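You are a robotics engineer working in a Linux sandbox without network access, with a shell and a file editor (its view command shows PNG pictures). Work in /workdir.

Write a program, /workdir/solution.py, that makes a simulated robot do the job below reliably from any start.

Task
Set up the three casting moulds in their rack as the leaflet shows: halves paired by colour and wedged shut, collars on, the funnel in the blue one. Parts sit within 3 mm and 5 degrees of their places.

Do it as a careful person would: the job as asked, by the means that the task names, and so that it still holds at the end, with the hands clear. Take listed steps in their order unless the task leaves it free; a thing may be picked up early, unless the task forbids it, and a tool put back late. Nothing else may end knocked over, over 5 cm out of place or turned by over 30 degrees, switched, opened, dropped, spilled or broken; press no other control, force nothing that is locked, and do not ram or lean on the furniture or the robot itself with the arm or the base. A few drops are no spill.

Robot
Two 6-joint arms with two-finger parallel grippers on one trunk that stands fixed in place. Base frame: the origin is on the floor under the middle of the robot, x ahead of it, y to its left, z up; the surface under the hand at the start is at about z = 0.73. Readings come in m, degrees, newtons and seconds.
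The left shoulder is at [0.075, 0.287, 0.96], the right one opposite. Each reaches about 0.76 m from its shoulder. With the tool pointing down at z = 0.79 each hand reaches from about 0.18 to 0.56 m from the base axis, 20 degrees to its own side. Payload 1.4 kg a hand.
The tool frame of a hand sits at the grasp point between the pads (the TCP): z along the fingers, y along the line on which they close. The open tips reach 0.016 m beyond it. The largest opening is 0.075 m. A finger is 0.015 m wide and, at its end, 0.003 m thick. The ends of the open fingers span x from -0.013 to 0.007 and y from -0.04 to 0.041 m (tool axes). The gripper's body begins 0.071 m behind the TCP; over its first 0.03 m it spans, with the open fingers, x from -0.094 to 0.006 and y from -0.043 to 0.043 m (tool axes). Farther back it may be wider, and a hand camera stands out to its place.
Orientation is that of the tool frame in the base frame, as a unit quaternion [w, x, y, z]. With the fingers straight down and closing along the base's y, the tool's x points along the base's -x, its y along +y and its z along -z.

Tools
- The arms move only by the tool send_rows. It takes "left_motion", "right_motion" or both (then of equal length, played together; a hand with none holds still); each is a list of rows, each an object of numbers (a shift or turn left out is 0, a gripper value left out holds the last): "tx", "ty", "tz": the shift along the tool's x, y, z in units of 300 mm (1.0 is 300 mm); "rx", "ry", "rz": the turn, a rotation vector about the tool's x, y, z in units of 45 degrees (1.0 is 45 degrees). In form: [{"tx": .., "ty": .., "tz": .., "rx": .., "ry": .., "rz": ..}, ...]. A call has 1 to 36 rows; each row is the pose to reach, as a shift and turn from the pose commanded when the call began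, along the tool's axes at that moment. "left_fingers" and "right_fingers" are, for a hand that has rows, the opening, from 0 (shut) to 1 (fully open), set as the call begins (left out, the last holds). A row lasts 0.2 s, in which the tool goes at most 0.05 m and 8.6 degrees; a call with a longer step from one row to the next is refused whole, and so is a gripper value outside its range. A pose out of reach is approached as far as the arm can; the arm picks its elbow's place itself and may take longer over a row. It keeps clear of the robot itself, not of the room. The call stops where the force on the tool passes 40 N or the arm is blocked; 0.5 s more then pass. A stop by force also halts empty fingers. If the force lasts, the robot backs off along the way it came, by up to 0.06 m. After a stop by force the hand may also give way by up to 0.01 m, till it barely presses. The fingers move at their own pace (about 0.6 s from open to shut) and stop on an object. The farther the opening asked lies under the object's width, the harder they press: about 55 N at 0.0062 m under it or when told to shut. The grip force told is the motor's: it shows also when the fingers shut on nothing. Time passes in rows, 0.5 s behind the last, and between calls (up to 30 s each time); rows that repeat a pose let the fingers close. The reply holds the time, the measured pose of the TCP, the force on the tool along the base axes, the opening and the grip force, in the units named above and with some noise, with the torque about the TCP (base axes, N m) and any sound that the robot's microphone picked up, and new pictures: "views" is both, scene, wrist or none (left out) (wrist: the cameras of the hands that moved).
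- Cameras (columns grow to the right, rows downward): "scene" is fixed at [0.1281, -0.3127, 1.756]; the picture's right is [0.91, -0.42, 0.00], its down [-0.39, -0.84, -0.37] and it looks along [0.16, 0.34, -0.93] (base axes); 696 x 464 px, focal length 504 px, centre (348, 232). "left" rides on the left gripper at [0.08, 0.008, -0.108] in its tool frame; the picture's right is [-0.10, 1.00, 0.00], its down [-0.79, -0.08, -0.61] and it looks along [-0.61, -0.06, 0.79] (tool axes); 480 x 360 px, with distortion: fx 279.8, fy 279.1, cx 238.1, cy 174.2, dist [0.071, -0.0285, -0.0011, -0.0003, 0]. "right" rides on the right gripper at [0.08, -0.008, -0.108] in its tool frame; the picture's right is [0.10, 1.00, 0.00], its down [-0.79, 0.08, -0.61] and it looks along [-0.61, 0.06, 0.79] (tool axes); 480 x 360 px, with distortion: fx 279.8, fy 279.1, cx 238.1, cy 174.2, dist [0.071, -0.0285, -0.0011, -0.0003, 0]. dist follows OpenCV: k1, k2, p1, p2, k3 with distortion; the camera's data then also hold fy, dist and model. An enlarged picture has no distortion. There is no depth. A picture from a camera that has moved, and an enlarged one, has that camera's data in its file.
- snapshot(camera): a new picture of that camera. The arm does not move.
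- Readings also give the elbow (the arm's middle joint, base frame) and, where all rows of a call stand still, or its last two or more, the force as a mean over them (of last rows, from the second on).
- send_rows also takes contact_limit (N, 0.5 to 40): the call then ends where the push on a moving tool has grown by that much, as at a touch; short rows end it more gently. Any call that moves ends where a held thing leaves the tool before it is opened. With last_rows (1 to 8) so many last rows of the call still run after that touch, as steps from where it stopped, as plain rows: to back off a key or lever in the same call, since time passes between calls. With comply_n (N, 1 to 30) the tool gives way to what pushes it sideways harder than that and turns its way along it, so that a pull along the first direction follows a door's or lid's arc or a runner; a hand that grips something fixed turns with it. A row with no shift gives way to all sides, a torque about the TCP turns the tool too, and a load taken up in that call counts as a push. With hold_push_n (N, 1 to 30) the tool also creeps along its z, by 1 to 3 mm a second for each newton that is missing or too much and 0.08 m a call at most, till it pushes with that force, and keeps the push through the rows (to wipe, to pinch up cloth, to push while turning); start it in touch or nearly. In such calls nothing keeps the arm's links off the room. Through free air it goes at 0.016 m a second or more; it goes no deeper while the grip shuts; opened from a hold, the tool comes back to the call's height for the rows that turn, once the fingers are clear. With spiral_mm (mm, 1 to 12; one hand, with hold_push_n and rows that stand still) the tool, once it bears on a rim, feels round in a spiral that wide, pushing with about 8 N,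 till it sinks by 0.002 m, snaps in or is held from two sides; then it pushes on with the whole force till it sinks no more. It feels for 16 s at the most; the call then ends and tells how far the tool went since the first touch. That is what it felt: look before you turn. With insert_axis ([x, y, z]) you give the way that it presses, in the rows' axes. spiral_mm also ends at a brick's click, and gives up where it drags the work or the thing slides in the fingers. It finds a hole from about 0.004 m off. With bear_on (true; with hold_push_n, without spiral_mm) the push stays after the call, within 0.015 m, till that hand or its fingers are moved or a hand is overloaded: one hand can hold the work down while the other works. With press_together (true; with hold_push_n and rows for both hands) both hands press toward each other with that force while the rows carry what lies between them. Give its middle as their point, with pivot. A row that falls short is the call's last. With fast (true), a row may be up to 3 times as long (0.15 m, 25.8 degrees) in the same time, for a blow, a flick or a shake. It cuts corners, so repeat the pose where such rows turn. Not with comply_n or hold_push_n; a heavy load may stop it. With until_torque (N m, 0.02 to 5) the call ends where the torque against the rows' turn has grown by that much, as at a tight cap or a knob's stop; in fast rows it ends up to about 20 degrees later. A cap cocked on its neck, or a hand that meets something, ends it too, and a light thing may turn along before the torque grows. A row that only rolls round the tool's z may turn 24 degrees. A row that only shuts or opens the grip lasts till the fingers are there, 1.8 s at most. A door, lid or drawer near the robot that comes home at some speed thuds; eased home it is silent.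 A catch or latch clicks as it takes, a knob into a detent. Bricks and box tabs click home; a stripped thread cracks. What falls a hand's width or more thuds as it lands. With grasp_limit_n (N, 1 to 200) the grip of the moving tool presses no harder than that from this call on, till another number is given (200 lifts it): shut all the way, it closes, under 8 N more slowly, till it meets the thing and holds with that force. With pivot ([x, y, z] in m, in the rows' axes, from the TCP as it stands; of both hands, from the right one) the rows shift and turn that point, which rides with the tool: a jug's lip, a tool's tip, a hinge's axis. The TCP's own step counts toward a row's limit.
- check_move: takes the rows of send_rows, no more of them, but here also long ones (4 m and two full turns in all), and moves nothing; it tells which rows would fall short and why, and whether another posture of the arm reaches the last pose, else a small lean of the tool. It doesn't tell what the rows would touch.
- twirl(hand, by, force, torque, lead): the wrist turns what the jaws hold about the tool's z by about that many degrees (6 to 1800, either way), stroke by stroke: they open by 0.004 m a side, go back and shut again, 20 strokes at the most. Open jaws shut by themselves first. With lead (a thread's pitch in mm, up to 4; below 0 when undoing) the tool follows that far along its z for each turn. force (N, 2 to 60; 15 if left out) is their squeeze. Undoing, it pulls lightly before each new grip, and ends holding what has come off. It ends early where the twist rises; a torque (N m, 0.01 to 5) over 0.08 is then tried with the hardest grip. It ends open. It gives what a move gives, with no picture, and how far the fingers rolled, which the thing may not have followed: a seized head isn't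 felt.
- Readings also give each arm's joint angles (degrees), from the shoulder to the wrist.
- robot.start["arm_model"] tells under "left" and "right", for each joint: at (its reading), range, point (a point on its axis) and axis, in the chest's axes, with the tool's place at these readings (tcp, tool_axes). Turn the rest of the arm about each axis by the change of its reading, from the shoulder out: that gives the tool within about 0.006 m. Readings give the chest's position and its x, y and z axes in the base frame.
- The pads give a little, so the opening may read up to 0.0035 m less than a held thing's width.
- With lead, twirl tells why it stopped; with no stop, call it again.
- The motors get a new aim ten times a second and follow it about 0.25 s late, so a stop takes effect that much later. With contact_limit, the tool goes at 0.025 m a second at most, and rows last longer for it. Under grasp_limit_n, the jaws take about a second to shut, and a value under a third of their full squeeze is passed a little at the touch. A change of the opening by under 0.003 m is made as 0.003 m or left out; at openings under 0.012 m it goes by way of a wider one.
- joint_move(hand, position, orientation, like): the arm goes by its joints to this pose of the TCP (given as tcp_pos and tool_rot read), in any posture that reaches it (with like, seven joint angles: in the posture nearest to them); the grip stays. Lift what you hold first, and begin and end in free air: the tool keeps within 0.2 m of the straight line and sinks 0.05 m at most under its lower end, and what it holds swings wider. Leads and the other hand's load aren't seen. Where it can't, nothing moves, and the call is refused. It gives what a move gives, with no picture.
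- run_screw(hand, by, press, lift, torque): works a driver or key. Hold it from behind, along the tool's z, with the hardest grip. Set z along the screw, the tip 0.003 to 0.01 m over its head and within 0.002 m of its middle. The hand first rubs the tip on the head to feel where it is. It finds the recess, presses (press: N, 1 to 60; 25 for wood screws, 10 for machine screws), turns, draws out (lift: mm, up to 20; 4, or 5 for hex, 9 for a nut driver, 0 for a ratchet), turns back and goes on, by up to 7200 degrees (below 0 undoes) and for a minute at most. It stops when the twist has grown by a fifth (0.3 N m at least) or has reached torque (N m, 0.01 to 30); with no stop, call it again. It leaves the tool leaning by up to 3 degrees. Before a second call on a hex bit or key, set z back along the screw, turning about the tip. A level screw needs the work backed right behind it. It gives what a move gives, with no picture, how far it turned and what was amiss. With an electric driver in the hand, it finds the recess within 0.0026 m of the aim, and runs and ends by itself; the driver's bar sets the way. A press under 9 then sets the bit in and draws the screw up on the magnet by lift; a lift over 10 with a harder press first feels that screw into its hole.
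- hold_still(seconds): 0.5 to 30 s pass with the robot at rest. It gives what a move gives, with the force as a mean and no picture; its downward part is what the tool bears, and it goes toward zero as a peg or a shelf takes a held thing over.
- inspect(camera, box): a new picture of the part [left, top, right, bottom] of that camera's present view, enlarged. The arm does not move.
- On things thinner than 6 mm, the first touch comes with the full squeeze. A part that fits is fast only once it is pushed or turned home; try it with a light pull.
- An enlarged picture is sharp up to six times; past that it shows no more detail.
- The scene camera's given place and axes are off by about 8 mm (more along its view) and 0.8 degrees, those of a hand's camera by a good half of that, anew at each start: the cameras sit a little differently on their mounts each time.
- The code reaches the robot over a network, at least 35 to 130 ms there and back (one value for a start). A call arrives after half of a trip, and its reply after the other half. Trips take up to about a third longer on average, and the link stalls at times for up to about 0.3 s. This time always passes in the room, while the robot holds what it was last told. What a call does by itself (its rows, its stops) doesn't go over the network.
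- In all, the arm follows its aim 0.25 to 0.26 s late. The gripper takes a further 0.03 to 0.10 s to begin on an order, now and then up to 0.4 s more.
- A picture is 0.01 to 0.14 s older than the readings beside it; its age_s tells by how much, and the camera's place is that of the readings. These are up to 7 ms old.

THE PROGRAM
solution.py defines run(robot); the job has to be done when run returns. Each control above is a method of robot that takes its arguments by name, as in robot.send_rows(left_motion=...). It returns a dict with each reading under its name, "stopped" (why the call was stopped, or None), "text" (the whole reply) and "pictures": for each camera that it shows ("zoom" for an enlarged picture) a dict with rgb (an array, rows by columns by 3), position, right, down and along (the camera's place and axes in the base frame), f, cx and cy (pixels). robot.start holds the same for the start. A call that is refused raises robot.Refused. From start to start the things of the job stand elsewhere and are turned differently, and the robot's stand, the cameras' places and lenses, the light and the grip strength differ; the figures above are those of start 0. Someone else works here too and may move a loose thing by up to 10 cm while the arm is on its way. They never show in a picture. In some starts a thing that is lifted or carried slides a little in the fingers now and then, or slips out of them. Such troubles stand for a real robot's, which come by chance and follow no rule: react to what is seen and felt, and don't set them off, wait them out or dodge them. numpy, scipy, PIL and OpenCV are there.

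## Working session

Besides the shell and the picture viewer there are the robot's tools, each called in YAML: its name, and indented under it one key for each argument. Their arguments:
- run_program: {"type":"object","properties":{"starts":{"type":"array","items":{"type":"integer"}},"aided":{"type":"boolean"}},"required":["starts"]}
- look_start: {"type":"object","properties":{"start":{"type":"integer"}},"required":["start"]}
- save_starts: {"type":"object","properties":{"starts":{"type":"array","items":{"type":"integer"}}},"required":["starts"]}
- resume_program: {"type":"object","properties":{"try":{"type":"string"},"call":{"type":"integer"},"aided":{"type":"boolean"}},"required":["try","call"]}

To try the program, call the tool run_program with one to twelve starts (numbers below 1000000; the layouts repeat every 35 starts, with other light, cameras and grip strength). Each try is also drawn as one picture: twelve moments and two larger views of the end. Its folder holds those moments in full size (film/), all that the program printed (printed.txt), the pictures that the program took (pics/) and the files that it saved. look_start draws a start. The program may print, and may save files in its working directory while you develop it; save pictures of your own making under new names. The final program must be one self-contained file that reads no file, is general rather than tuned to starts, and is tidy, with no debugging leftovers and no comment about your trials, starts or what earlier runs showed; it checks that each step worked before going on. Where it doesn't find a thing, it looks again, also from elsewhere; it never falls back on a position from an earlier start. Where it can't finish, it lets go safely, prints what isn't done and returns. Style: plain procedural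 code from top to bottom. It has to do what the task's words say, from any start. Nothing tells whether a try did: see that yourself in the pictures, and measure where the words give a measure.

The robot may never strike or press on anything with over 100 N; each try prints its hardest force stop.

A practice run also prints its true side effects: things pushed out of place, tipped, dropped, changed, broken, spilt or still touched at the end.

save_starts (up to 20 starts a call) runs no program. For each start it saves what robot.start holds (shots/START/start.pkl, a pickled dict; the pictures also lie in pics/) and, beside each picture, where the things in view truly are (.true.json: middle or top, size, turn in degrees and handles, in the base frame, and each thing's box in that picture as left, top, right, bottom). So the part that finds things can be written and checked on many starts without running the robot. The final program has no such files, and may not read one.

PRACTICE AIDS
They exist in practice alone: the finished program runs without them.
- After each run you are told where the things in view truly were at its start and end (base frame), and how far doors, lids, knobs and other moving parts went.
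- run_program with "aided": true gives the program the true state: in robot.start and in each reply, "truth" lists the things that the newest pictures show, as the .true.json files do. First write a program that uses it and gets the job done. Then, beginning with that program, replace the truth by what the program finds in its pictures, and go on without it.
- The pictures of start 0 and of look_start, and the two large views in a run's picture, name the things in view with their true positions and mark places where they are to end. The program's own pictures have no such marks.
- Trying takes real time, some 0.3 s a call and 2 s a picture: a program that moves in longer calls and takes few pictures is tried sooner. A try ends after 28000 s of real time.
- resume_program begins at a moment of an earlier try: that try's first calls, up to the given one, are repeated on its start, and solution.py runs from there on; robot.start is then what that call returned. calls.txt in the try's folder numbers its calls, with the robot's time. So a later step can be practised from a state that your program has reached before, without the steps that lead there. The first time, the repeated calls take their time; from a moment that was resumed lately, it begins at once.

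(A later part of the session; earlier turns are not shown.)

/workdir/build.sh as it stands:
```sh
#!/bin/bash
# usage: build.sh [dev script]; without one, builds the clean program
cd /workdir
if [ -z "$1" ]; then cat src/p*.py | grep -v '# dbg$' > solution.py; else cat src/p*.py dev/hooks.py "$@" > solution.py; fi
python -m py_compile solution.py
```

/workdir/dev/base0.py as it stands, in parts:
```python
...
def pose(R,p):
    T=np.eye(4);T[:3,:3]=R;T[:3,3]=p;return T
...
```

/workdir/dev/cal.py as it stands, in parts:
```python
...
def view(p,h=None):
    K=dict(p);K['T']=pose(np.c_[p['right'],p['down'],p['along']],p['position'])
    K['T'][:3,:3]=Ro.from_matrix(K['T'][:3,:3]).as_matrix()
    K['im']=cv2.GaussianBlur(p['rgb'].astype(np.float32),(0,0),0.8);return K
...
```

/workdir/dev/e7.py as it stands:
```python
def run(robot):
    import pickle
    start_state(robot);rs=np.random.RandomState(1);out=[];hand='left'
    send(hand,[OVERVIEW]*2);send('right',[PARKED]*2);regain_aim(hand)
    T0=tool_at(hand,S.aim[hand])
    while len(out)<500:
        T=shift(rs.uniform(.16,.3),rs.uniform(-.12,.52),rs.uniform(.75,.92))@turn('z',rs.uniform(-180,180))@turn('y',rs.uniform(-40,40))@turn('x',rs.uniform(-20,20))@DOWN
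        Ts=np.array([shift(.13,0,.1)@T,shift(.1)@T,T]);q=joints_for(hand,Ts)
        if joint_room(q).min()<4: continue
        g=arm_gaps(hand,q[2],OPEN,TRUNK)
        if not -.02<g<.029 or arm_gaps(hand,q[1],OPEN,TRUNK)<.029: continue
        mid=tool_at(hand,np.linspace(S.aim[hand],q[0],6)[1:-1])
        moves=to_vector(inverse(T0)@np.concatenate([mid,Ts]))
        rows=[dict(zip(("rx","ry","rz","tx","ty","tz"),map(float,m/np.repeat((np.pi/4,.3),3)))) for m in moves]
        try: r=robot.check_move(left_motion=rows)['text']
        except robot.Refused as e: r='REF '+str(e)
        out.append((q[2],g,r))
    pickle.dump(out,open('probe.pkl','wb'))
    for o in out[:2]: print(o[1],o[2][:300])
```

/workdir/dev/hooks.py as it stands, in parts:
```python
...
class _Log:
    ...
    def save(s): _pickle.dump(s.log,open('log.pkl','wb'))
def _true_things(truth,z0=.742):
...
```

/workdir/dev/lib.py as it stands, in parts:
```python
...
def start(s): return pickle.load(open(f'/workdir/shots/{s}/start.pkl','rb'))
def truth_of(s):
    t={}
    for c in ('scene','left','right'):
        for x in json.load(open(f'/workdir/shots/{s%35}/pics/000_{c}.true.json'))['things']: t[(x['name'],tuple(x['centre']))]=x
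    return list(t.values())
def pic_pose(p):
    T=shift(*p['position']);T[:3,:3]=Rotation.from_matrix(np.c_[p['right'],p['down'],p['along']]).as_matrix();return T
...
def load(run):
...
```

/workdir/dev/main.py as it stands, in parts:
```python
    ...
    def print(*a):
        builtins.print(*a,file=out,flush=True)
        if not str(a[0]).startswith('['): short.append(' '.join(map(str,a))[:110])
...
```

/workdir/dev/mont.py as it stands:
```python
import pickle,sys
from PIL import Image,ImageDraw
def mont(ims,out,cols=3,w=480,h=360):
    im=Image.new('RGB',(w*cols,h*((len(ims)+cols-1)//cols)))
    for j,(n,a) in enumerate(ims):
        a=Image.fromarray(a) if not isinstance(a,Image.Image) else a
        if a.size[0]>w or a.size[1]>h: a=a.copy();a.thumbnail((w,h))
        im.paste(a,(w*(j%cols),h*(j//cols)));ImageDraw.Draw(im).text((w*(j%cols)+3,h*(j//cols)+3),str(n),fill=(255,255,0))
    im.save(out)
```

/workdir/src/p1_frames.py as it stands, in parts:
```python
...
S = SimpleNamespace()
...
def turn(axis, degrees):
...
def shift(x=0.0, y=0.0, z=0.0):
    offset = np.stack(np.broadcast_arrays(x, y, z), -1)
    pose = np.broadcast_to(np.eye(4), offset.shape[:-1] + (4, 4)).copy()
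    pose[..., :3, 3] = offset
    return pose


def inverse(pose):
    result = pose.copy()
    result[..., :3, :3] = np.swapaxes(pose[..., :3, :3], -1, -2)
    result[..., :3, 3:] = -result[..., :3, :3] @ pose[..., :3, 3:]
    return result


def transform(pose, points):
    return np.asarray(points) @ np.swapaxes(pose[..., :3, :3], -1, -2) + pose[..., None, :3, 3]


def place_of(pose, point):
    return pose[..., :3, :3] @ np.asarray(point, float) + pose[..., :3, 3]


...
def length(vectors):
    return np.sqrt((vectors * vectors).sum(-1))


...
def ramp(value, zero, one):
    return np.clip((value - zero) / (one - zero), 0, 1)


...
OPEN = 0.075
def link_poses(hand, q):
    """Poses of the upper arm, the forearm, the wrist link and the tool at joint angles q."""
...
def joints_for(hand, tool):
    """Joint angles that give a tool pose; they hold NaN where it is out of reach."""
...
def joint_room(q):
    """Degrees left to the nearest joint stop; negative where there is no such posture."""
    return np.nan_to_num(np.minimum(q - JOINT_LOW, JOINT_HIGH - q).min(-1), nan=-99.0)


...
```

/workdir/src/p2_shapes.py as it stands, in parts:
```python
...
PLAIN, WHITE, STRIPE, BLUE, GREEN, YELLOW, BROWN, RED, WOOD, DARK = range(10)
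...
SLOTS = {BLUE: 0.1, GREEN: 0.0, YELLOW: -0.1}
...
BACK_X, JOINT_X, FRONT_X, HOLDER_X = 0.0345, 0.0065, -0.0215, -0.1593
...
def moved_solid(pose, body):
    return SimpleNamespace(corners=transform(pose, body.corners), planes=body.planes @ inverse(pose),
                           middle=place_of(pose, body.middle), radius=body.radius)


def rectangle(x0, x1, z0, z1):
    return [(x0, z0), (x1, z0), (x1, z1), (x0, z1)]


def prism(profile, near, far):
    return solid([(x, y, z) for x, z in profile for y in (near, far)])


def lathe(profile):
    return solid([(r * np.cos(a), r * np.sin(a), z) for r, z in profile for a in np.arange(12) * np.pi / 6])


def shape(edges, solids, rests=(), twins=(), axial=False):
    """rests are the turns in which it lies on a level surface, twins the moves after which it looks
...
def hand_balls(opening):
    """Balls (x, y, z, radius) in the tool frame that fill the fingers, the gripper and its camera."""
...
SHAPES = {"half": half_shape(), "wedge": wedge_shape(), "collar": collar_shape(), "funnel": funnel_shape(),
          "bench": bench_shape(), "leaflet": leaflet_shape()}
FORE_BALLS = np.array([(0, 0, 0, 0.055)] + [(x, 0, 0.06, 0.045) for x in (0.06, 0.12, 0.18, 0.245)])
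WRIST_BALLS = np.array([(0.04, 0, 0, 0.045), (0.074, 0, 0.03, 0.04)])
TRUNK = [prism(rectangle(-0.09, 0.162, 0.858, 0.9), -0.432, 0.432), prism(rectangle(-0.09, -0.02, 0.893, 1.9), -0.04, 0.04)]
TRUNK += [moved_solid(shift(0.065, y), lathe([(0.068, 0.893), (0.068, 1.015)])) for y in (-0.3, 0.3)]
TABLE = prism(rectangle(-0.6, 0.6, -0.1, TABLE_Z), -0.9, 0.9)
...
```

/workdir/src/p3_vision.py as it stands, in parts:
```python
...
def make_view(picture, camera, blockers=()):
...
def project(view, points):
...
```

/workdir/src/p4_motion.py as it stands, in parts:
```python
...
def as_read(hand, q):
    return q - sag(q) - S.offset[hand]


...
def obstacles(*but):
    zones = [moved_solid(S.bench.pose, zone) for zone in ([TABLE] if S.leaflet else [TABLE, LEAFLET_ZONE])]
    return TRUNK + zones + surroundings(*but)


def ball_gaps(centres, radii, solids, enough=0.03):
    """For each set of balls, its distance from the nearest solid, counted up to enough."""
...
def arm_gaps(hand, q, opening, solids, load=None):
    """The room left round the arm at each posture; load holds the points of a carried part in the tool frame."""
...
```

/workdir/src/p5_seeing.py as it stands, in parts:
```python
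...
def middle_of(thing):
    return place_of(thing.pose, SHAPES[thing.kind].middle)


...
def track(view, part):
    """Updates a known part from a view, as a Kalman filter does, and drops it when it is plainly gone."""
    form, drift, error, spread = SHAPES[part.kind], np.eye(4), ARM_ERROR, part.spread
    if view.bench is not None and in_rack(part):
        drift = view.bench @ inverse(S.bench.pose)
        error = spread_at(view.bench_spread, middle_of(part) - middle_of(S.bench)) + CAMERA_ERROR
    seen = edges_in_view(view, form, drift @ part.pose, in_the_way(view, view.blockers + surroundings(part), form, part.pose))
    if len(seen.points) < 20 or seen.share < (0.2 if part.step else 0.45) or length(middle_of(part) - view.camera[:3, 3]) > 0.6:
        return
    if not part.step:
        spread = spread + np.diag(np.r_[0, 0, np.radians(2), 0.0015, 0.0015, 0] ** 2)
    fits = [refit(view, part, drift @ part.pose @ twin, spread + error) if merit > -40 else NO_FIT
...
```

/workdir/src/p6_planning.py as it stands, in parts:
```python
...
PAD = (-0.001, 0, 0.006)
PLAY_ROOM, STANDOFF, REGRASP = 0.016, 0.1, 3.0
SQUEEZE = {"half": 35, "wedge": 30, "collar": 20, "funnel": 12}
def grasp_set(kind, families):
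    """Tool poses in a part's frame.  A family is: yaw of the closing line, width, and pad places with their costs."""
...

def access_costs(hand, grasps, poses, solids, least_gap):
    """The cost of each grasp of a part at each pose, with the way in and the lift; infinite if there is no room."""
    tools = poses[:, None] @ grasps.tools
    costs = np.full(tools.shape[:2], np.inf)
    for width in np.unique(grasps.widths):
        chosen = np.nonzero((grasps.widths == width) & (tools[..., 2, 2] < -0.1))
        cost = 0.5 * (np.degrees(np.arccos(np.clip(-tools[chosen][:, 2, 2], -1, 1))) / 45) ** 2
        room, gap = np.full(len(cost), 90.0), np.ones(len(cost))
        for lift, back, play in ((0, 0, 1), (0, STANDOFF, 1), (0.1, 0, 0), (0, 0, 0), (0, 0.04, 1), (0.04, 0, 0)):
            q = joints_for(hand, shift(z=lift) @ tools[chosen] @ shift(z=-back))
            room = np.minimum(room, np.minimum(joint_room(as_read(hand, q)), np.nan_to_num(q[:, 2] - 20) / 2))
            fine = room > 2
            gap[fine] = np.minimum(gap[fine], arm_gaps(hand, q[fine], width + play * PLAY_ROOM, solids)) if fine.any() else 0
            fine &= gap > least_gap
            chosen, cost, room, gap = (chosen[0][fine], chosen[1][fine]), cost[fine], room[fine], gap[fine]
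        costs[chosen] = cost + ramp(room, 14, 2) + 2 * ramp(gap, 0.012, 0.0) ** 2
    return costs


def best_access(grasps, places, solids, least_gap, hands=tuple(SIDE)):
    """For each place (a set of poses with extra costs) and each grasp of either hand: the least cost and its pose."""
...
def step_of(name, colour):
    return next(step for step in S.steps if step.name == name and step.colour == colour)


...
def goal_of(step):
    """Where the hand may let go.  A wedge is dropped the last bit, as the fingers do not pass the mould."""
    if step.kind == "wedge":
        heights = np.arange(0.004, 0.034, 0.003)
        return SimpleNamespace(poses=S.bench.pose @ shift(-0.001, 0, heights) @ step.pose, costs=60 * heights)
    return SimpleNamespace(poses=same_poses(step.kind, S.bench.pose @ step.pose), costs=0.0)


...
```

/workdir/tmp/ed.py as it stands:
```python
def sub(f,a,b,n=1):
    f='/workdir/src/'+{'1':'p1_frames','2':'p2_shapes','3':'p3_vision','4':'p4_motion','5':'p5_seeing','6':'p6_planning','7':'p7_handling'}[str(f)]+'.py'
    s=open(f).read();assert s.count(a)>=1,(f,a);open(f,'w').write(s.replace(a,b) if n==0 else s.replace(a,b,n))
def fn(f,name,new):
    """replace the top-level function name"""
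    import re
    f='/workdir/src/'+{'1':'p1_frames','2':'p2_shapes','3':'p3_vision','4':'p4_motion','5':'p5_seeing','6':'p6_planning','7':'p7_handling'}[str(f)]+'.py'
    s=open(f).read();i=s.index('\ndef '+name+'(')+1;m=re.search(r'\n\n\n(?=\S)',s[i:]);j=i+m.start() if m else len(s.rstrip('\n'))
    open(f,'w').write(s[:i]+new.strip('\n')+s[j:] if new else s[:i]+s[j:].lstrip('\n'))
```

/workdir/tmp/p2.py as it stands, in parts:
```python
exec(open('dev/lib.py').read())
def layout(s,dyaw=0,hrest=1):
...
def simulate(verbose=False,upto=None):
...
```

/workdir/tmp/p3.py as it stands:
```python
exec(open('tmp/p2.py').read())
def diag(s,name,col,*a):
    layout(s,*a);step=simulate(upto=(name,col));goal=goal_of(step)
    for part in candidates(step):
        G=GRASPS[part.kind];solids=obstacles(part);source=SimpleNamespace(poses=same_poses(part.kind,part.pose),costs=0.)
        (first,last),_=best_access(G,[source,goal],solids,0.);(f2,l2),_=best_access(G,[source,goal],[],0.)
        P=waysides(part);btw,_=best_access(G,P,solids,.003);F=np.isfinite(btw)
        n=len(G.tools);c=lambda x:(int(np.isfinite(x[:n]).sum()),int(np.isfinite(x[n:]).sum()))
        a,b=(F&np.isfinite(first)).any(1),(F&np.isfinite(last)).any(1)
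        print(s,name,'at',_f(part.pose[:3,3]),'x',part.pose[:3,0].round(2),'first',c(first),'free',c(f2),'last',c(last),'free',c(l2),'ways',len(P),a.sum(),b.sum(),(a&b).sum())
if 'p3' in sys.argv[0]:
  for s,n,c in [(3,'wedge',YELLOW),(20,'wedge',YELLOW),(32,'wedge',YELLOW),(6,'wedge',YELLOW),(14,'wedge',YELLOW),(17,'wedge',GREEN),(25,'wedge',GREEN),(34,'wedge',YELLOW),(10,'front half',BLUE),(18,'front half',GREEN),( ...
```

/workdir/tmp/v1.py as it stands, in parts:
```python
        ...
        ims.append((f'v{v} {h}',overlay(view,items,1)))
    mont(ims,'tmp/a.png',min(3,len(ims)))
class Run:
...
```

run_program:
  starts: [0]

```text
start 0: the program ran to its end; ended at 54 s after 503 calls; force stops 0; side effects: none; picture: runs/017_start0/film.png
truly, at the start (base frame, m): blue-striped mould half middle [0.438, 0.233, 0.784], turned 79.0 degrees; blue-striped mould half middle [0.276, -0.083, 0.784], turned -89.0 degrees; wooden wedge middle [0.206, 0.105, 0.777], turned -90.0 degrees; pouring collar middle [0.25, 0.244, 0.755], turned -77.0 degrees; green-striped mould half middle [0.392, 0.352, 0.784], turned -159.0 degrees; green-striped mould half middle [0.403, -0.271, 0.784], turned -42.0 degrees; wooden wedge middle [0.206, 0.03, 0.777], turned -90.0 degrees; pouring collar middle [0.258, 0.167, 0.755], turned 140.0 degrees; yellow-striped mould half middle [0.277, 0.398, 0.784], turned 41.0 degrees; yellow-striped mould half middle [0.324, -0.21, 0.784], turned -27.0 degrees; wooden wedge middle [0.206, -0.045, 0.777], turned -90.0 degrees; pouring collar middle [0.25, -0.256, 0.755], turned -115.0 degrees; slip funnel middle [0.352, -0.36, 0.772], turned 59.0 degrees; casting rack middle [0.369, 0.03, 0.777], turned -90.0 degrees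; casting mould board middle [0.325, 0.03, 0.748], turned -90.0 degrees; casting mould leaflet middle [0.643, 0.004, 0.863], turned -81.0 degrees
truly, at the end (base frame, m): blue-striped mould half middle [0.438, 0.233, 0.784], turned 79.0 degrees; blue-striped mould half middle [0.276, -0.083, 0.784], turned -89.0 degrees; wooden wedge middle [0.206, 0.105, 0.777], turned -90.0 degrees; pouring collar middle [0.25, 0.244, 0.755], turned -77.0 degrees; green-striped mould half middle [0.392, 0.352, 0.784], turned -159.0 degrees; green-striped mould half middle [0.403, -0.271, 0.784], turned -42.0 degrees; wooden wedge middle [0.206, 0.03, 0.777], turned -90.0 degrees; pouring collar middle [0.258, 0.167, 0.755], turned 140.0 degrees; yellow-striped mould half middle [0.277, 0.398, 0.784], turned 41.0 degrees; yellow-striped mould half middle [0.324, -0.21, 0.784], turned -27.0 degrees; wooden wedge middle [0.206, -0.045, 0.777], turned -90.0 degrees; pouring collar middle [0.25, -0.256, 0.755], turned -115.0 degrees; slip funnel middle [0.352, -0.36, 0.772], turned 59.0 degrees; casting rack middle [0.369, 0.03, 0.777], turned -90.0 degrees; casting mould board middle [0.325, 0.03, 0.748], turned -90.0 degrees
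0.011224046546518002 every row is in reach
0.010010388457639973 every row is in reach
```

```bash
cd /workdir && cat > tmp/b2.py <<'E'
exec(open('dev/lib.py').read())
import collections,re
D=pickle.load(open('runs/017_start0/probe.pkl','rb'))
print(collections.Counter(re.sub(r'[\d.]+','#',d[2])[:110] for d in D).most_common(4))
bad=np.array(['body' in d[2] for d in D]);g=np.array([d[1] for d in D])*1e3
for lo in range(-20,30,5): m=(g>=lo)&(g<lo+5);print(lo,m.sum(),bad[m].sum(),end=' | ')
print()
for d in sorted([d for d in D if 'body' in d[2]],key=lambda d:-d[1])[:8]:
    q=d[0];_,fore,wrist,tool=link_poses('left',q);b=hand_balls(OPEN);gs=[ball_gaps(transform(tool,x[None,:3]),x[3],TRUNK) for x in b];i=np.argmin(gs)
    print('%.0f'%(d[1]*1e3),q.round(0),tool[:3,3].round(2),b[i].round(3),re.findall(r'short by [\d.]+',d[2])[-1:])
E
python tmp/b2.py
```

```text
[('every row is in reach', 400), ("left hand would fall short: row # (row #: the arm would meet the robot's body; short by # m and # degrees; no ", 100)]
-20 50 28 | -15 54 29 | -10 50 20 | -5 60 12 | 0 50 7 | 5 58 4 | 10 50 0 | 15 53 0 | 20 43 0 | 25 32 0 | 
10 [ 62.  37. 112.  -1. 109.  39.] [ 0.3  -0.09  0.77] [ 0.055  0.    -0.125  0.018] ['short by 0.011']
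9 [ 60.  36. 116.  34.  88. -22.] [0.21 0.06 0.75] [-0.003 -0.05  -0.077  0.018] ['short by 0.016']
7 [ 56.  25. 135.  -0. 117.  73.] [0.28 0.04 0.76] [ 0.055  0.    -0.125  0.018] ['short by 0.035']
5 [ 61.  34. 121.  39. 131.  91.] [0.26 0.1  0.76] [-0.05   0.    -0.17   0.044] ['short by 0.049']
5 [-50.  39. 122.  53.  66.   6.] [0.22 0.37 0.79] [-0.003  0.05  -0.077  0.018] ['short by 0.006']
3 [-77.  38. 129.  39.  68.  41.] [0.19 0.45 0.76] [ 0.078  0.014 -0.119  0.012] ['short by 0.04']
2 [ 48.  22. 136.   2. 103.  29.] [0.28 0.08 0.76] [ 0.09   0.014 -0.131  0.012] ['short by 0.021']
1 [-16.  13. 153.  18. 104.  55.] [0.21 0.35 0.75] [ 0.102  0.014 -0.119  0.012] ['short by 0.008']
```

```bash
cd /workdir && cat > tmp/b3.py <<'E'
exec(open('dev/lib.py').read())
D=pickle.load(open('runs/017_start0/probe.pkl','rb'))
bad=np.array(['body' in d[2] for d in D]);Q=np.array([d[0] for d in D]);_,fore,wrist,tool=link_poses('left',Q)
b=hand_balls(OPEN);fing=b[:,2]>-.06;cam=b[:,0]>.02
groups={'fing':(tool,b[fing]),'cam':(tool,b[cam]),'body':(tool,b[~fing&~cam&(b[:,3]<.04)]),'motor':(tool,b[b[:,3]>.04]),'wrist':(wrist,WRIST_BALLS),'fore':(fore,FORE_BALLS)}
def gaps(T): return np.array([ball_gaps(transform(p,g[:,:3]),g[:,3],T,.1) for p,g in groups.values()]).T
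def model(x): return [prism(rectangle(-0.09,x[0],x[1],x[2]),-x[3],x[3])]+[moved_solid(shift(0.065,y),lathe([(x[4],0.893),(x[4],1.015)])) for y in (-.3,.3)]
def loss(x):
    g=(gaps(model(x))-x[5:]).min(1);return np.log1p(np.exp(np.where(bad,g,-g)/.002)).sum(),((g<0)!=bad).sum(),(bad&(g>0)).sum()
x=np.r_[.15,.87,.893,.42,.06,[.01]*6];best=loss(x);rs=np.random.RandomState(0)
for it in range(1500):
    y=x+rs.randn(11)*.004*(rs.rand(11)<.3)
    if y[1]>y[2]-.003: continue
    l=loss(y)
    if l[0]<best[0]: x,best=y,l
print(x.round(3),best,list(groups))
G=gaps(model(x))-x[5:];g=G.min(1)
for i in np.flatnonzero(bad&(g>.003)): print('%.0f'%(g[i]*1e3),list(groups)[G[i].argmin()],Q[i].round(0),tool[i,:3,3].round(2))
E
python tmp/b3.py
```

```text
[ 0.15   0.803  0.846  0.419 -0.004  0.014 -0.006  0.007 -0.013 -0.01   0.004] (np.float64(28.54888105211954), np.int64(9), np.int64(5)) ['fing', 'cam', 'body', 'motor', 'wrist', 'fore']
5 fing [ 17.  -2. 157.  14.  63. -94.] [0.25 0.2  0.79]
5 fing [-44. -39. 152.  58.  70. -65.] [0.16 0.37 0.88]
```

```bash
cd /workdir && sed -i 's/while len(out)<500/while len(out)<1800/; s/rs.uniform(.16,.3),rs.uniform(-.12,.52),rs.uniform(.75,.92)/rs.uniform(.14,.3),rs.uniform(-.15,.55),rs.uniform(.745,.97)/; s/if not -.02<g<.029 or/if not -.03<g or (g>.029 and rs.rand()<.6) or/; s/RandomState(1)/RandomState(2)/; s/    for o in out\[:2\].*//' dev/e7.py && ./build.sh dev/e7.py
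```

```text
(no output)
```

run_program:
  starts: [0]

```text
start 0: the program ran to its end; ended at 177 s after 1803 calls; force stops 0; side effects: none; picture: runs/018_start0/film.png
truly, at the start (base frame, m): blue-striped mould half middle [0.438, 0.233, 0.784], turned 79.0 degrees; blue-striped mould half middle [0.276, -0.083, 0.784], turned -89.0 degrees; wooden wedge middle [0.206, 0.105, 0.777], turned -90.0 degrees; pouring collar middle [0.25, 0.244, 0.755], turned -77.0 degrees; green-striped mould half middle [0.392, 0.352, 0.784], turned -159.0 degrees; green-striped mould half middle [0.403, -0.271, 0.784], turned -42.0 degrees; wooden wedge middle [0.206, 0.03, 0.777], turned -90.0 degrees; pouring collar middle [0.258, 0.167, 0.755], turned 140.0 degrees; yellow-striped mould half middle [0.277, 0.398, 0.784], turned 41.0 degrees; yellow-striped mould half middle [0.324, -0.21, 0.784], turned -27.0 degrees; wooden wedge middle [0.206, -0.045, 0.777], turned -90.0 degrees; pouring collar middle [0.25, -0.256, 0.755], turned -115.0 degrees; slip funnel middle [0.352, -0.36, 0.772], turned 59.0 degrees; casting rack middle [0.369, 0.03, 0.777], turned -90.0 degrees; casting mould board middle [0.325, 0.03, 0.748], turned -90.0 degrees; casting mould leaflet middle [0.643, 0.004, 0.863], turned -81.0 degrees
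truly, at the end (base frame, m): blue-striped mould half middle [0.438, 0.233, 0.784], turned 79.0 degrees; blue-striped mould half middle [0.276, -0.083, 0.784], turned -89.0 degrees; wooden wedge middle [0.206, 0.105, 0.777], turned -90.0 degrees; pouring collar middle [0.25, 0.244, 0.755], turned -77.0 degrees; green-striped mould half middle [0.392, 0.352, 0.784], turned -159.0 degrees; green-striped mould half middle [0.403, -0.271, 0.784], turned -42.0 degrees; wooden wedge middle [0.206, 0.03, 0.777], turned -90.0 degrees; pouring collar middle [0.258, 0.167, 0.755], turned 140.0 degrees; yellow-striped mould half middle [0.277, 0.398, 0.784], turned 41.0 degrees; yellow-striped mould half middle [0.324, -0.21, 0.784], turned -27.0 degrees; wooden wedge middle [0.206, -0.045, 0.777], turned -90.0 degrees; pouring collar middle [0.25, -0.256, 0.755], turned -115.0 degrees; slip funnel middle [0.352, -0.36, 0.772], turned 59.0 degrees; casting rack middle [0.369, 0.03, 0.777], turned -90.0 degrees; casting mould board middle [0.325, 0.03, 0.748], turned -90.0 degrees
```

```bash
cd /workdir && cat > tmp/b4.py <<'E'
exec(open('dev/lib.py').read())
D=pickle.load(open('runs/017_start0/probe.pkl','rb'))+pickle.load(open('runs/018_start0/probe.pkl','rb'))
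bad=np.array(['body' in d[2] for d in D]);Q=np.array([d[0] for d in D]);_,fore,wrist,tool=link_poses('left',Q)
print(len(D),bad.sum())
b=hand_balls(OPEN);fing=b[:,2]>-.06;cam=b[:,0]>.02
groups={'fing':(tool,b[fing][::2]),'cam':(tool,b[cam]),'body':(tool,b[~fing&~cam&(b[:,3]<.04)]),'motor':(tool,b[b[:,3]>.04]),'wrist':(wrist,WRIST_BALLS),'fore':(fore,FORE_BALLS)}
C=[(transform(p,g[:,:3]),g[:,3]) for p,g in groups.values()]
def box(c,x1,z0,z1,y): 
    d=np.stack([c[...,0]-x1,np.maximum(z0-c[...,2],c[...,2]-z1),abs(c[...,1])-y],-1);return length(np.maximum(d,0))+np.minimum(d.max(-1),0)
def gaps(x): return np.array([(np.minimum(box(c,*x[:4]),box(c,*x[4:8]))-r).min(1) for c,r in C]).T
def loss(x):
    g=(gaps(x)-x[8:]).min(1);return np.logaddexp(0,np.where(bad,g,-g)/.003).sum(),((g<0)!=bad).sum(),(bad&(g>0)).sum()
x=np.r_[.15,.80,.85,.42,.12,.85,.95,.4,[.01]*6];best=loss(x);rs=np.random.RandomState(0)
for it in range(2500):
    y=x+rs.randn(14)*rs.choice([.002,.01])*(rs.rand(14)<.2)
    l=loss(y)
    if l[0]<best[0]: x,best=y,l
print(x.round(3),best,list(groups))
G=gaps(x)-x[8:];g=G.min(1)
for i in np.flatnonzero(bad&(g>.008))[:8]: print('%.0f'%(g[i]*1e3),list(groups)[G[i].argmin()],Q[i].round(0),tool[i,:3,3].round(2))
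E
python tmp/b4.py
```

```text
2300 571
[ 0.143  0.786  0.862  0.417  0.098  0.815  0.931  0.386  0.014 -0.001  0.019 -0.004  0.001  0.006] (np.float64(704.1474415700536), np.int64(200), np.int64(106)) ['fing', 'cam', 'body', 'motor', 'wrist', 'fore']
9 body [-20.   9. 144.  39. 108. -89.] [0.2  0.45 0.82]
17 body [ 42.   7. 137.  47.  85. -41.] [0.19 0.2  0.83]
9 body [ 61.  10. 130.  17.  81. -29.] [0.22 0.01 0.83]
23 body [ 52.   2. 132.  28.  67. -26.] [0.19 0.05 0.86]
25 body [-23. -16. 144.  54.  91. -97.] [0.2  0.41 0.87]
16 body [ 52. -36. 143.  67. 105. -38.] [0.18 0.26 0.93]
50 cam [  3. -33. 142.  51.  78.  12.] [0.22 0.25 0.92]
33 body [  7. -14. 143.  56.  86. -33.] [0.19 0.3  0.87]
```

```bash
cd /workdir && cat > tmp/b5.py <<'E'
exec(open('dev/lib.py').read())
import re,collections
D=pickle.load(open('runs/017_start0/probe.pkl','rb'))+pickle.load(open('runs/018_start0/probe.pkl','rb'))
print(collections.Counter(re.sub(r'by [\d.]+ m and [\d.]+','#',d[2])[:75] for d in D).most_common(6))
bad=np.array(['body' in d[2] for d in D]);Q=np.array([d[0] for d in D]);_,fore,wrist,tool=link_poses('left',Q)
im=np.full((330,900,3),255,np.uint8)
for k,pt in enumerate([(-.02,0,-.04)]):
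    P=place_of(tool,pt)
    for p,b_ in zip(P,bad):
        c=(255,0,0) if b_ else (0,160,255)
        cv2.circle(im,(int((p[1]+.15)*850),int(320-(p[0]-.08)*1200)),2,c,-1)
        if 0<p[1]<.4: cv2.circle(im,(int(610+(p[0]-.08)*1100),int(320-(p[2]-.75)*1100)),2,c,-1)
Image.fromarray(im).save('tmp/a.png')
E
python tmp/b5.py
```

```text
[('every row is in reach', 1728), ("left hand would fall short: row 7 (row 7: the arm would meet the robot's bo", 571), ('left hand would fall short: row 5, 6, 7 (row 5: joint 4 at its end (1 is at', 1)]
```

View /workdir/tmp/a.png

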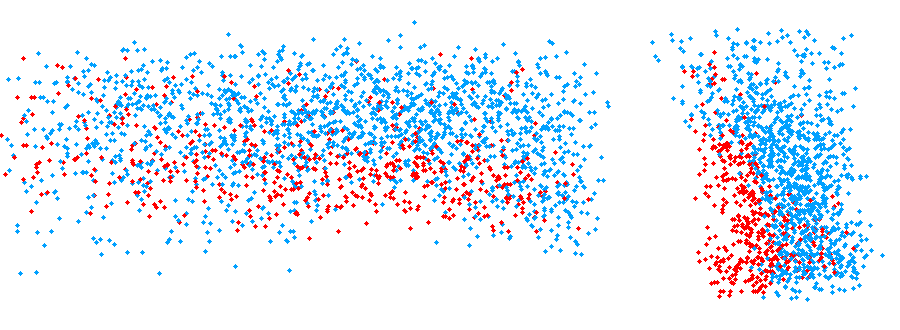

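```bash
cd /workdir && cat > tmp/b4.py <<'E'
exec(open('dev/lib.py').read())
from scipy.optimize import minimize
from scipy.special import logsumexp
D=pickle.load(open('runs/017_start0/probe.pkl','rb'))+pickle.load(open('runs/018_start0/probe.pkl','rb'))
bad=np.array(['body' in d[2] for d in D]);Q=np.array([d[0] for d in D]);_,fore,wrist,tool=link_poses('left',Q)
def box(c,x1,z0,z1,y): 
    d=np.stack([c[...,0]-x1,np.maximum(z0-c[...,2],c[...,2]-z1),abs(c[...,1])-y],-1);return length(np.maximum(d,0))+np.minimum(d.max(-1),0)
def cyl(c,r,z1):
    d=np.stack([np.hypot(c[...,0]-.06,c[...,1]-.3)-r,c[...,2]-z1],-1);return length(np.maximum(d,0))+np.minimum(d.max(-1),0)
def gaps(x):
    B=x[5:].reshape(-1,4);c=transform(tool,B[:,:3]);return np.minimum(box(c,.15,*x[:3]),cyl(c,*x[3:5]))-B[:,3]
def loss(x):
    g=-logsumexp(-gaps(x)/.001,1)*.001;return np.logaddexp(0,np.where(bad,g,-g)/.003).sum()+((x-x0)**2).sum()/.04**2*.5
x0=np.r_[.6,.89,.42,.06,1.0, 0,.04,0,.02, 0,-.04,0,.02, -.07,.04,-.07,.03, -.07,-.04,-.07,.03, 0,.04,-.07,.02, 0,-.04,-.07,.02, .09,0,-.12,.03, -.05,0,-.16,.04]
r=minimize(lambda u:loss(u/100),x0*100,method='L-BFGS-B',options=dict(maxiter=150));x=r.x/100;g=gaps(x).min(1)
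print(x[:5].round(3),r.fun,((g<0)!=bad).sum());print(np.c_[x[5:].reshape(-1,4).round(3),np.bincount(gaps(x).argmin(1)[bad],minlength=8)])
E
python tmp/b4.py
```

```text
[0.6   0.855 0.423 0.05  0.975] 134.33990672723635 42
[[ -0.007   0.041  -0.004   0.023  93.   ]
 [ -0.007  -0.034  -0.004   0.029 108.   ]
 [ -0.061   0.03   -0.07    0.047  22.   ]
 [ -0.079  -0.054  -0.066   0.025  88.   ]
 [ -0.011   0.041  -0.064   0.039  62.   ]
 [ -0.008  -0.033  -0.061   0.044  88.   ]
 [  0.092   0.009  -0.122   0.023 110.   ]
 [ -0.05    0.     -0.16    0.04    0.   ]]
```

```bash
cd /workdir && cat > tmp/b6.py <<'E'
exec(open('dev/lib.py').read())
D=pickle.load(open('runs/017_start0/probe.pkl','rb'))+pickle.load(open('runs/018_start0/probe.pkl','rb'))
bad=np.array(['body' in d[2] for d in D]);Q=np.array([d[0] for d in D])
base=[prism(rectangle(-0.09, 0.15, 0.87, 0.893), -0.42, 0.42)]+[moved_solid(shift(0.065, y), lathe([(0.06, 0.893), (0.06, 1.01)])) for y in (-0.3, 0.3)]
for x,z,y in [(.165,.87,.435),(.172,.87,.442),(.172,.88,.442),(.176,.875,.446),(.18,.88,.45)]:
    g=arm_gaps('left',Q,OPEN,base+[prism(rectangle(-.09,x,.6,z),-y,y)]);print(x,z,y,'missed',(bad&(g>0)).sum(),(bad&(g>.003)).sum(),(bad&(g>.008)).sum(),'needless',(~bad&(g<0)).sum())
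E
python tmp/b6.py
```

```text
0.165 0.87 0.435 missed 0 0 0 needless 393
0.172 0.87 0.442 missed 0 0 0 needless 491
0.172 0.88 0.442 missed 0 0 0 needless 536
0.176 0.875 0.446 missed 0 0 0 needless 581
0.18 0.88 0.45 missed 0 0 0 needless 686
```

```bash
cd /workdir && sed -i 's/^for x,z,y in .*/for x,z,y in [(.15,.87,.42),(.155,.87,.425),(.16,.87,.43),(.16,.86,.43),(.163,.86,.433),(.163,.85,.433)]:/' tmp/b6.py && python tmp/b6.py
```

```text
0.15 0.87 0.42 missed 83 56 14 needless 253
0.155 0.87 0.425 missed 42 18 2 needless 273
0.16 0.87 0.43 missed 8 2 0 needless 312
0.16 0.86 0.43 missed 11 3 0 needless 298
0.163 0.86 0.433 missed 4 1 0 needless 326
0.163 0.85 0.433 missed 14 6 0 needless 307
```

```bash
cd /workdir && cat > tmp/e.py <<'E'
exec(open('tmp/ed.py').read())
sub(2,"TRUNK = [prism(rectangle(-0.09, 0.162, 0.858, 0.9), -0.432, 0.432), prism(rectangle(-0.09, -0.02, 0.893, 1.9), -0.04, 0.04)]",
"TRUNK = [prism(rectangle(-0.09, 0.163, 0.6, 0.865), -0.433, 0.433), prism(rectangle(-0.09, 0.15, 0.865, 0.893), -0.42, 0.42),\n         prism(rectangle(-0.09, -0.02, 0.893, 1.9), -0.04, 0.04)]")
sub(2,"lathe([(0.068, 0.893), (0.068, 1.015)])","lathe([(0.06, 0.893), (0.06, 1.01)])")
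sub(6,"PLAY_ROOM, STANDOFF, REGRASP = 0.016, 0.1, 3.0","PLAY_ROOM, STANDOFF, SHORT_RUN, REGRASP = 0.016, 0.1, 0.04, 3.0")
fn(6,'access_costs','''
def reach_room(hand, q):
    """Degrees left to the joint stops and to the stretched arm."""
    return np.minimum(joint_room(as_read(hand, q)), np.nan_to_num(q[..., 2] - 20) / 2)


def free_run(hand, tool, way, opening, solids):
    """How far, up to the standoff, the tool can go from a pose in a direction."""
    distances = np.linspace(SHORT_RUN - 0.015, STANDOFF, 6)
    q = joints_for(hand, shift(*np.outer(way, distances)) @ tool)
    fine = (reach_room(hand, q) > 1.5) & (arm_gaps(hand, np.nan_to_num(q), opening, solids) > 0.0)
    return distances[max(0, np.r_[fine, False].argmin() - 1)]


def access_costs(hand, grasps, poses, solids, least_gap):
    """The cost of each grasp of a part at each pose, with the way in and the lift; infinite if there is no room.
    Outside the rack a short way in and a short lift will do."""
    tools = poses[:, None] @ grasps.tools
    costs, deep = np.full(tools.shape[:2], np.inf), in_rack(poses[:, :3, 3])
    for width in np.unique(grasps.widths):
        chosen = np.array(np.nonzero((grasps.widths == width) & (tools[..., 2, 2] < -0.1)))
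        cost = 0.5 * (np.degrees(np.arccos(np.clip(-tools[tuple(chosen)][:, 2, 2], -1, 1))) / 45) ** 2
        room, gap = np.full(len(cost), 90.0), np.ones(len(cost))
        for lift, back, play in ((0, 0, 1), (0, SHORT_RUN, 1), (SHORT_RUN, 0, 0), (0, 0, 0), (0, STANDOFF, 1), (STANDOFF, 0, 0)):
            q = joints_for(hand, shift(z=lift) @ tools[tuple(chosen)] @ shift(z=-back))
            rooms, gaps = reach_room(hand, q), np.full(len(q), -1.0)
            if (rooms > 2).any():
                gaps[rooms > 2] = arm_gaps(hand, q[rooms > 2], width + play * PLAY_ROOM, solids)
            fine = gaps > least_gap
            keep = fine | (max(lift, back) == STANDOFF) & ~(deep[chosen[0]] & (lift > 0))
            cost, room, gap = cost + 0.7 * ~fine, np.where(fine, np.minimum(room, rooms), room), np.where(fine, np.minimum(gap, gaps), gap)
            chosen, cost, room, gap = chosen[:, keep], cost[keep], room[keep], gap[keep]
        costs[tuple(chosen)] = cost + ramp(room, 14, 2) + 2 * ramp(gap, 0.012, 0.0) ** 2
    return costs
''')
fn(5,'in_rack','''
def in_rack(points):
    x, y, _ = transform(inverse(S.bench.pose), points).T
    return (abs(x) < 0.06) & (abs(y) < 0.16)
''')
sub(5,"if view.bench is not None and in_rack(part):","if view.bench is not None and in_rack([middle_of(part)]):")
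E
python tmp/e.py; python tmp/p3.py
```

```text
3 wedge at (215.0 255.0 742.0) x [1. 0. 0.] first (4, 0) free (42, 0) last (13, 16) free (35, 38) ways 234 3 2 2
20 wedge at (215.0 255.0 742.0) x [1. 0. 0.] first (4, 0) free (42, 0) last (13, 16) free (35, 38) ways 246 3 2 2
32 wedge at (215.0 255.0 742.0) x [1. 0. 0.] first (4, 0) free (42, 0) last (13, 16) free (35, 38) ways 246 3 2 2
6 wedge at (231.6 -91.0 748.9) x [0.   0.16 0.99] first (1, 4) free (28, 66) last (13, 13) free (34, 34) ways 246 0 3 0
14 wedge at (198.1 -52.0 748.9) x [-0.11  0.11  0.99] first (1, 2) free (28, 71) last (10, 13) free (32, 32) ways 246 0 3 0
17 wedge at (215.0 255.0 742.0) x [1. 0. 0.] first (4, 0) free (42, 0) last (16, 5) free (32, 32) ways 246 3 2 2
17 wedge at (248.6 272.0 748.9) x [0.   0.16 0.99] first (0, 0) free (69, 23) last (16, 5) free (32, 32) ways 244 0 2 0
25 wedge at (231.5 202.4 748.9) x [-0.15 -0.02  0.99] first (0, 0) free (31, 32) last (13, 16) free (35, 38) ways 236 0 3 0
25 wedge at (242.0 52.0 748.9) x [0.   0.16 0.99] first (0, 0) free (32, 36) last (13, 16) free (35, 38) ways 226 0 5 0
34 wedge at (376.0 422.4 748.9) x [ 0.16 -0.    0.99] first (2, 0) free (30, 0) last (22, 6) free (30, 12) ways 238 0 3 0
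10 front half at (574.4 381.4 759.0) x [-0.96 -0.29  0.  ] first (12, 0) free (27, 0) last (6, 4) free (83, 36) ways 234 60 61 0
18 front half at (799.4 174.4 741.5) x [-0.96 -0.28  0.  ] first (0, 0) free (0, 0) last (5, 9) free (15, 42) ways 120 0 54 0
18 front half at (710.5 70.1 741.5) x [ 1.   -0.07  0.  ] first (0, 0) free (9, 0) last (5, 23) free (15, 69) ways 120 0 61 0
26 front half at (809.1 165.8 741.5) x [0.57 0.82 0.  ] first (0, 0) free (2, 0) last (9, 0) free (17, 18) ways 120 0 34 0
26 front half at (784.8 287.7 741.5) x [-0.52  0.86  0.  ] first (0, 0) free (4, 0) last (6, 21) free (15, 58) ways 120 0 73 0
18 collar at (751.0 274.0 742.0) x [0.53 0.85 0.  ] first (0, 0) free (3, 0) last (4, 14) free (6, 15) ways 130 0 67 0
```

```bash
cd /workdir && cat > tmp/p4.py <<'E'
exec(open('tmp/p2.py').read())
pads=[(x,0,z,0) for x,z in [(-.011,.067),(-.006,.067),(-.002,.066),(-.002,.058),(-.001,.05),(0.001,.04)]]
G=grasp_set('wedge',[(0,.04,pads)]);print(len(G.tools))
lean=np.degrees(np.arctan2(-G.tools[:,0,2],-G.tools[:,2,2]))  # + : hand on the flat side
cam=np.sign(G.tools[:,1,1]) # + : camera on the slope side when straight
def show(c):
    n=len(G.tools);o=''
    for h in (0,1):
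        for k in (1,-1):
            m=np.isfinite(c[h*n:h*n+n])&(cam==k);o+=' %s%s:%s'%('LR'[h],'+-'[k<0],'%.0f..%.0f'%(lean[m].min(),lean[m].max()) if m.any() else '')
    return o
for s in (6,14,17,25,34,16,23,24):
    layout(s);step=simulate(upto=('wedge',BLUE));print(s)
    W=[p for p in S.parts if p.kind=='wedge' and p.tilt>5];solids=obstacles(*[p for p in S.parts if p.kind=='wedge'])
    for p in W: print('  first',show(best_access(G,[SimpleNamespace(poses=p.pose[None],costs=0.)],obstacles(p),.001)[0][0]))
    if s in (6,17,34):
      print('  rails',show(best_access(G,[SimpleNamespace(poses=np.array([S.bench.pose@shift(HOLDER_X,y)@turn('z',yaw)@shift(.0053) for y in np.arange(-.09,.091,.03) for yaw in (0,180)]),costs=0.)],solids,.002)[0][0]))
      for c in SLOTS:
        g=goal_of(step_of('wedge',c));r=SimpleNamespace(poses=g.poses@SHAPES['wedge'].twins[1],costs=0.)
        print('  seat',show(best_access(G,[g],solids,.002)[0][0]),'  REV',show(best_access(G,[r],solids,.002)[0][0]))
E
python tmp/p4.py
```

```text
338
6
  first  L+: L-:84..108 R+:48..96 R-:60..72
  rails  L+:-0..24 L-:-24..0 R+:-0..24 R-:-24..0
  seat  L+:-36..-0 L-: R+:-36..-36 R-:-36..-12   REV  L+: L-:-12..36 R+:-0..36 R-:24..36
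  seat  L+:-36..-0 L-: R+:-36..-12 R-:   REV  L+: L-:-12..36 R+: R-:0..36
  seat  L+:-36..-12 L-:-36..-36 R+:-36..-0 R-:   REV  L+:24..24 L-:0..36 R+: R-:-12..36
14
  first  L+: L-:72..72 R+:48..60 R-:60..72
17
  first  L+: L-: R+: R-:
  rails  L+:-0..24 L-:-24..0 R+:-0..24 R-:-24..0
  seat  L+:-36..12 L-: R+: R-:   REV  L+: L-:-12..36 R+: R-:
  seat  L+:-36..12 L-: R+: R-:-36..-36   REV  L+: L-:-12..36 R+:12..36 R-:
  seat  L+:-36..-0 L-: R+:-36..-24 R-:-36..-24   REV  L+: L-:-12..36 R+:12..36 R-:12..36
25
  first  L+: L-: R+: R-:
  first  L+: L-: R+: R-:
34
  first  L+:60..72 L-: R+: R-:
  rails  L+:-24..24 L-:-24..24 R+:12..24 R-:-24..-12
  seat  L+:-72..-0 L-: R+: R-:   REV  L+: L-:-12..60 R+: R-:
  seat  L+:-72..-0 L-: R+: R-:   REV  L+: L-:-12..60 R+: R-:
  seat  L+:-72..-0 L-: R+:-72..-60 R-:   REV  L+: L-:0..60 R+: R-:48..72
16
  first  L+: L-: R+: R-:
23
  first  L+: L-: R+: R-:
24
  first  L+:36..72 L-:48..96 R+:36..60 R-:
```

```bash
cd /workdir && cat > tmp/p5.py <<'E'
exec(open('tmp/p2.py').read())
ims=[]
for s in map(int,sys.argv[1:]):
    p=start(s)['pictures']['scene'];view=make_view(p,pic_pose(p));th=_true_things(truth_of(s))
    W=[t for t in th if t.kind=='wedge' and t.tilt>5];u=project(view,np.mean([t.centre for t in W],0)[None])[0][0].astype(int)
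    im=cv2.resize(p['rgb'][u[1]-50:u[1]+50,u[0]-60:u[0]+60],None,fx=2.5,fy=2.5,interpolation=cv2.INTER_CUBIC);ims.append((str(s),im))
mont(ims,'tmp/a.png',3,300,250)
E
python tmp/p5.py 14 16 17 23 25 26
```

```text
(no output)
```

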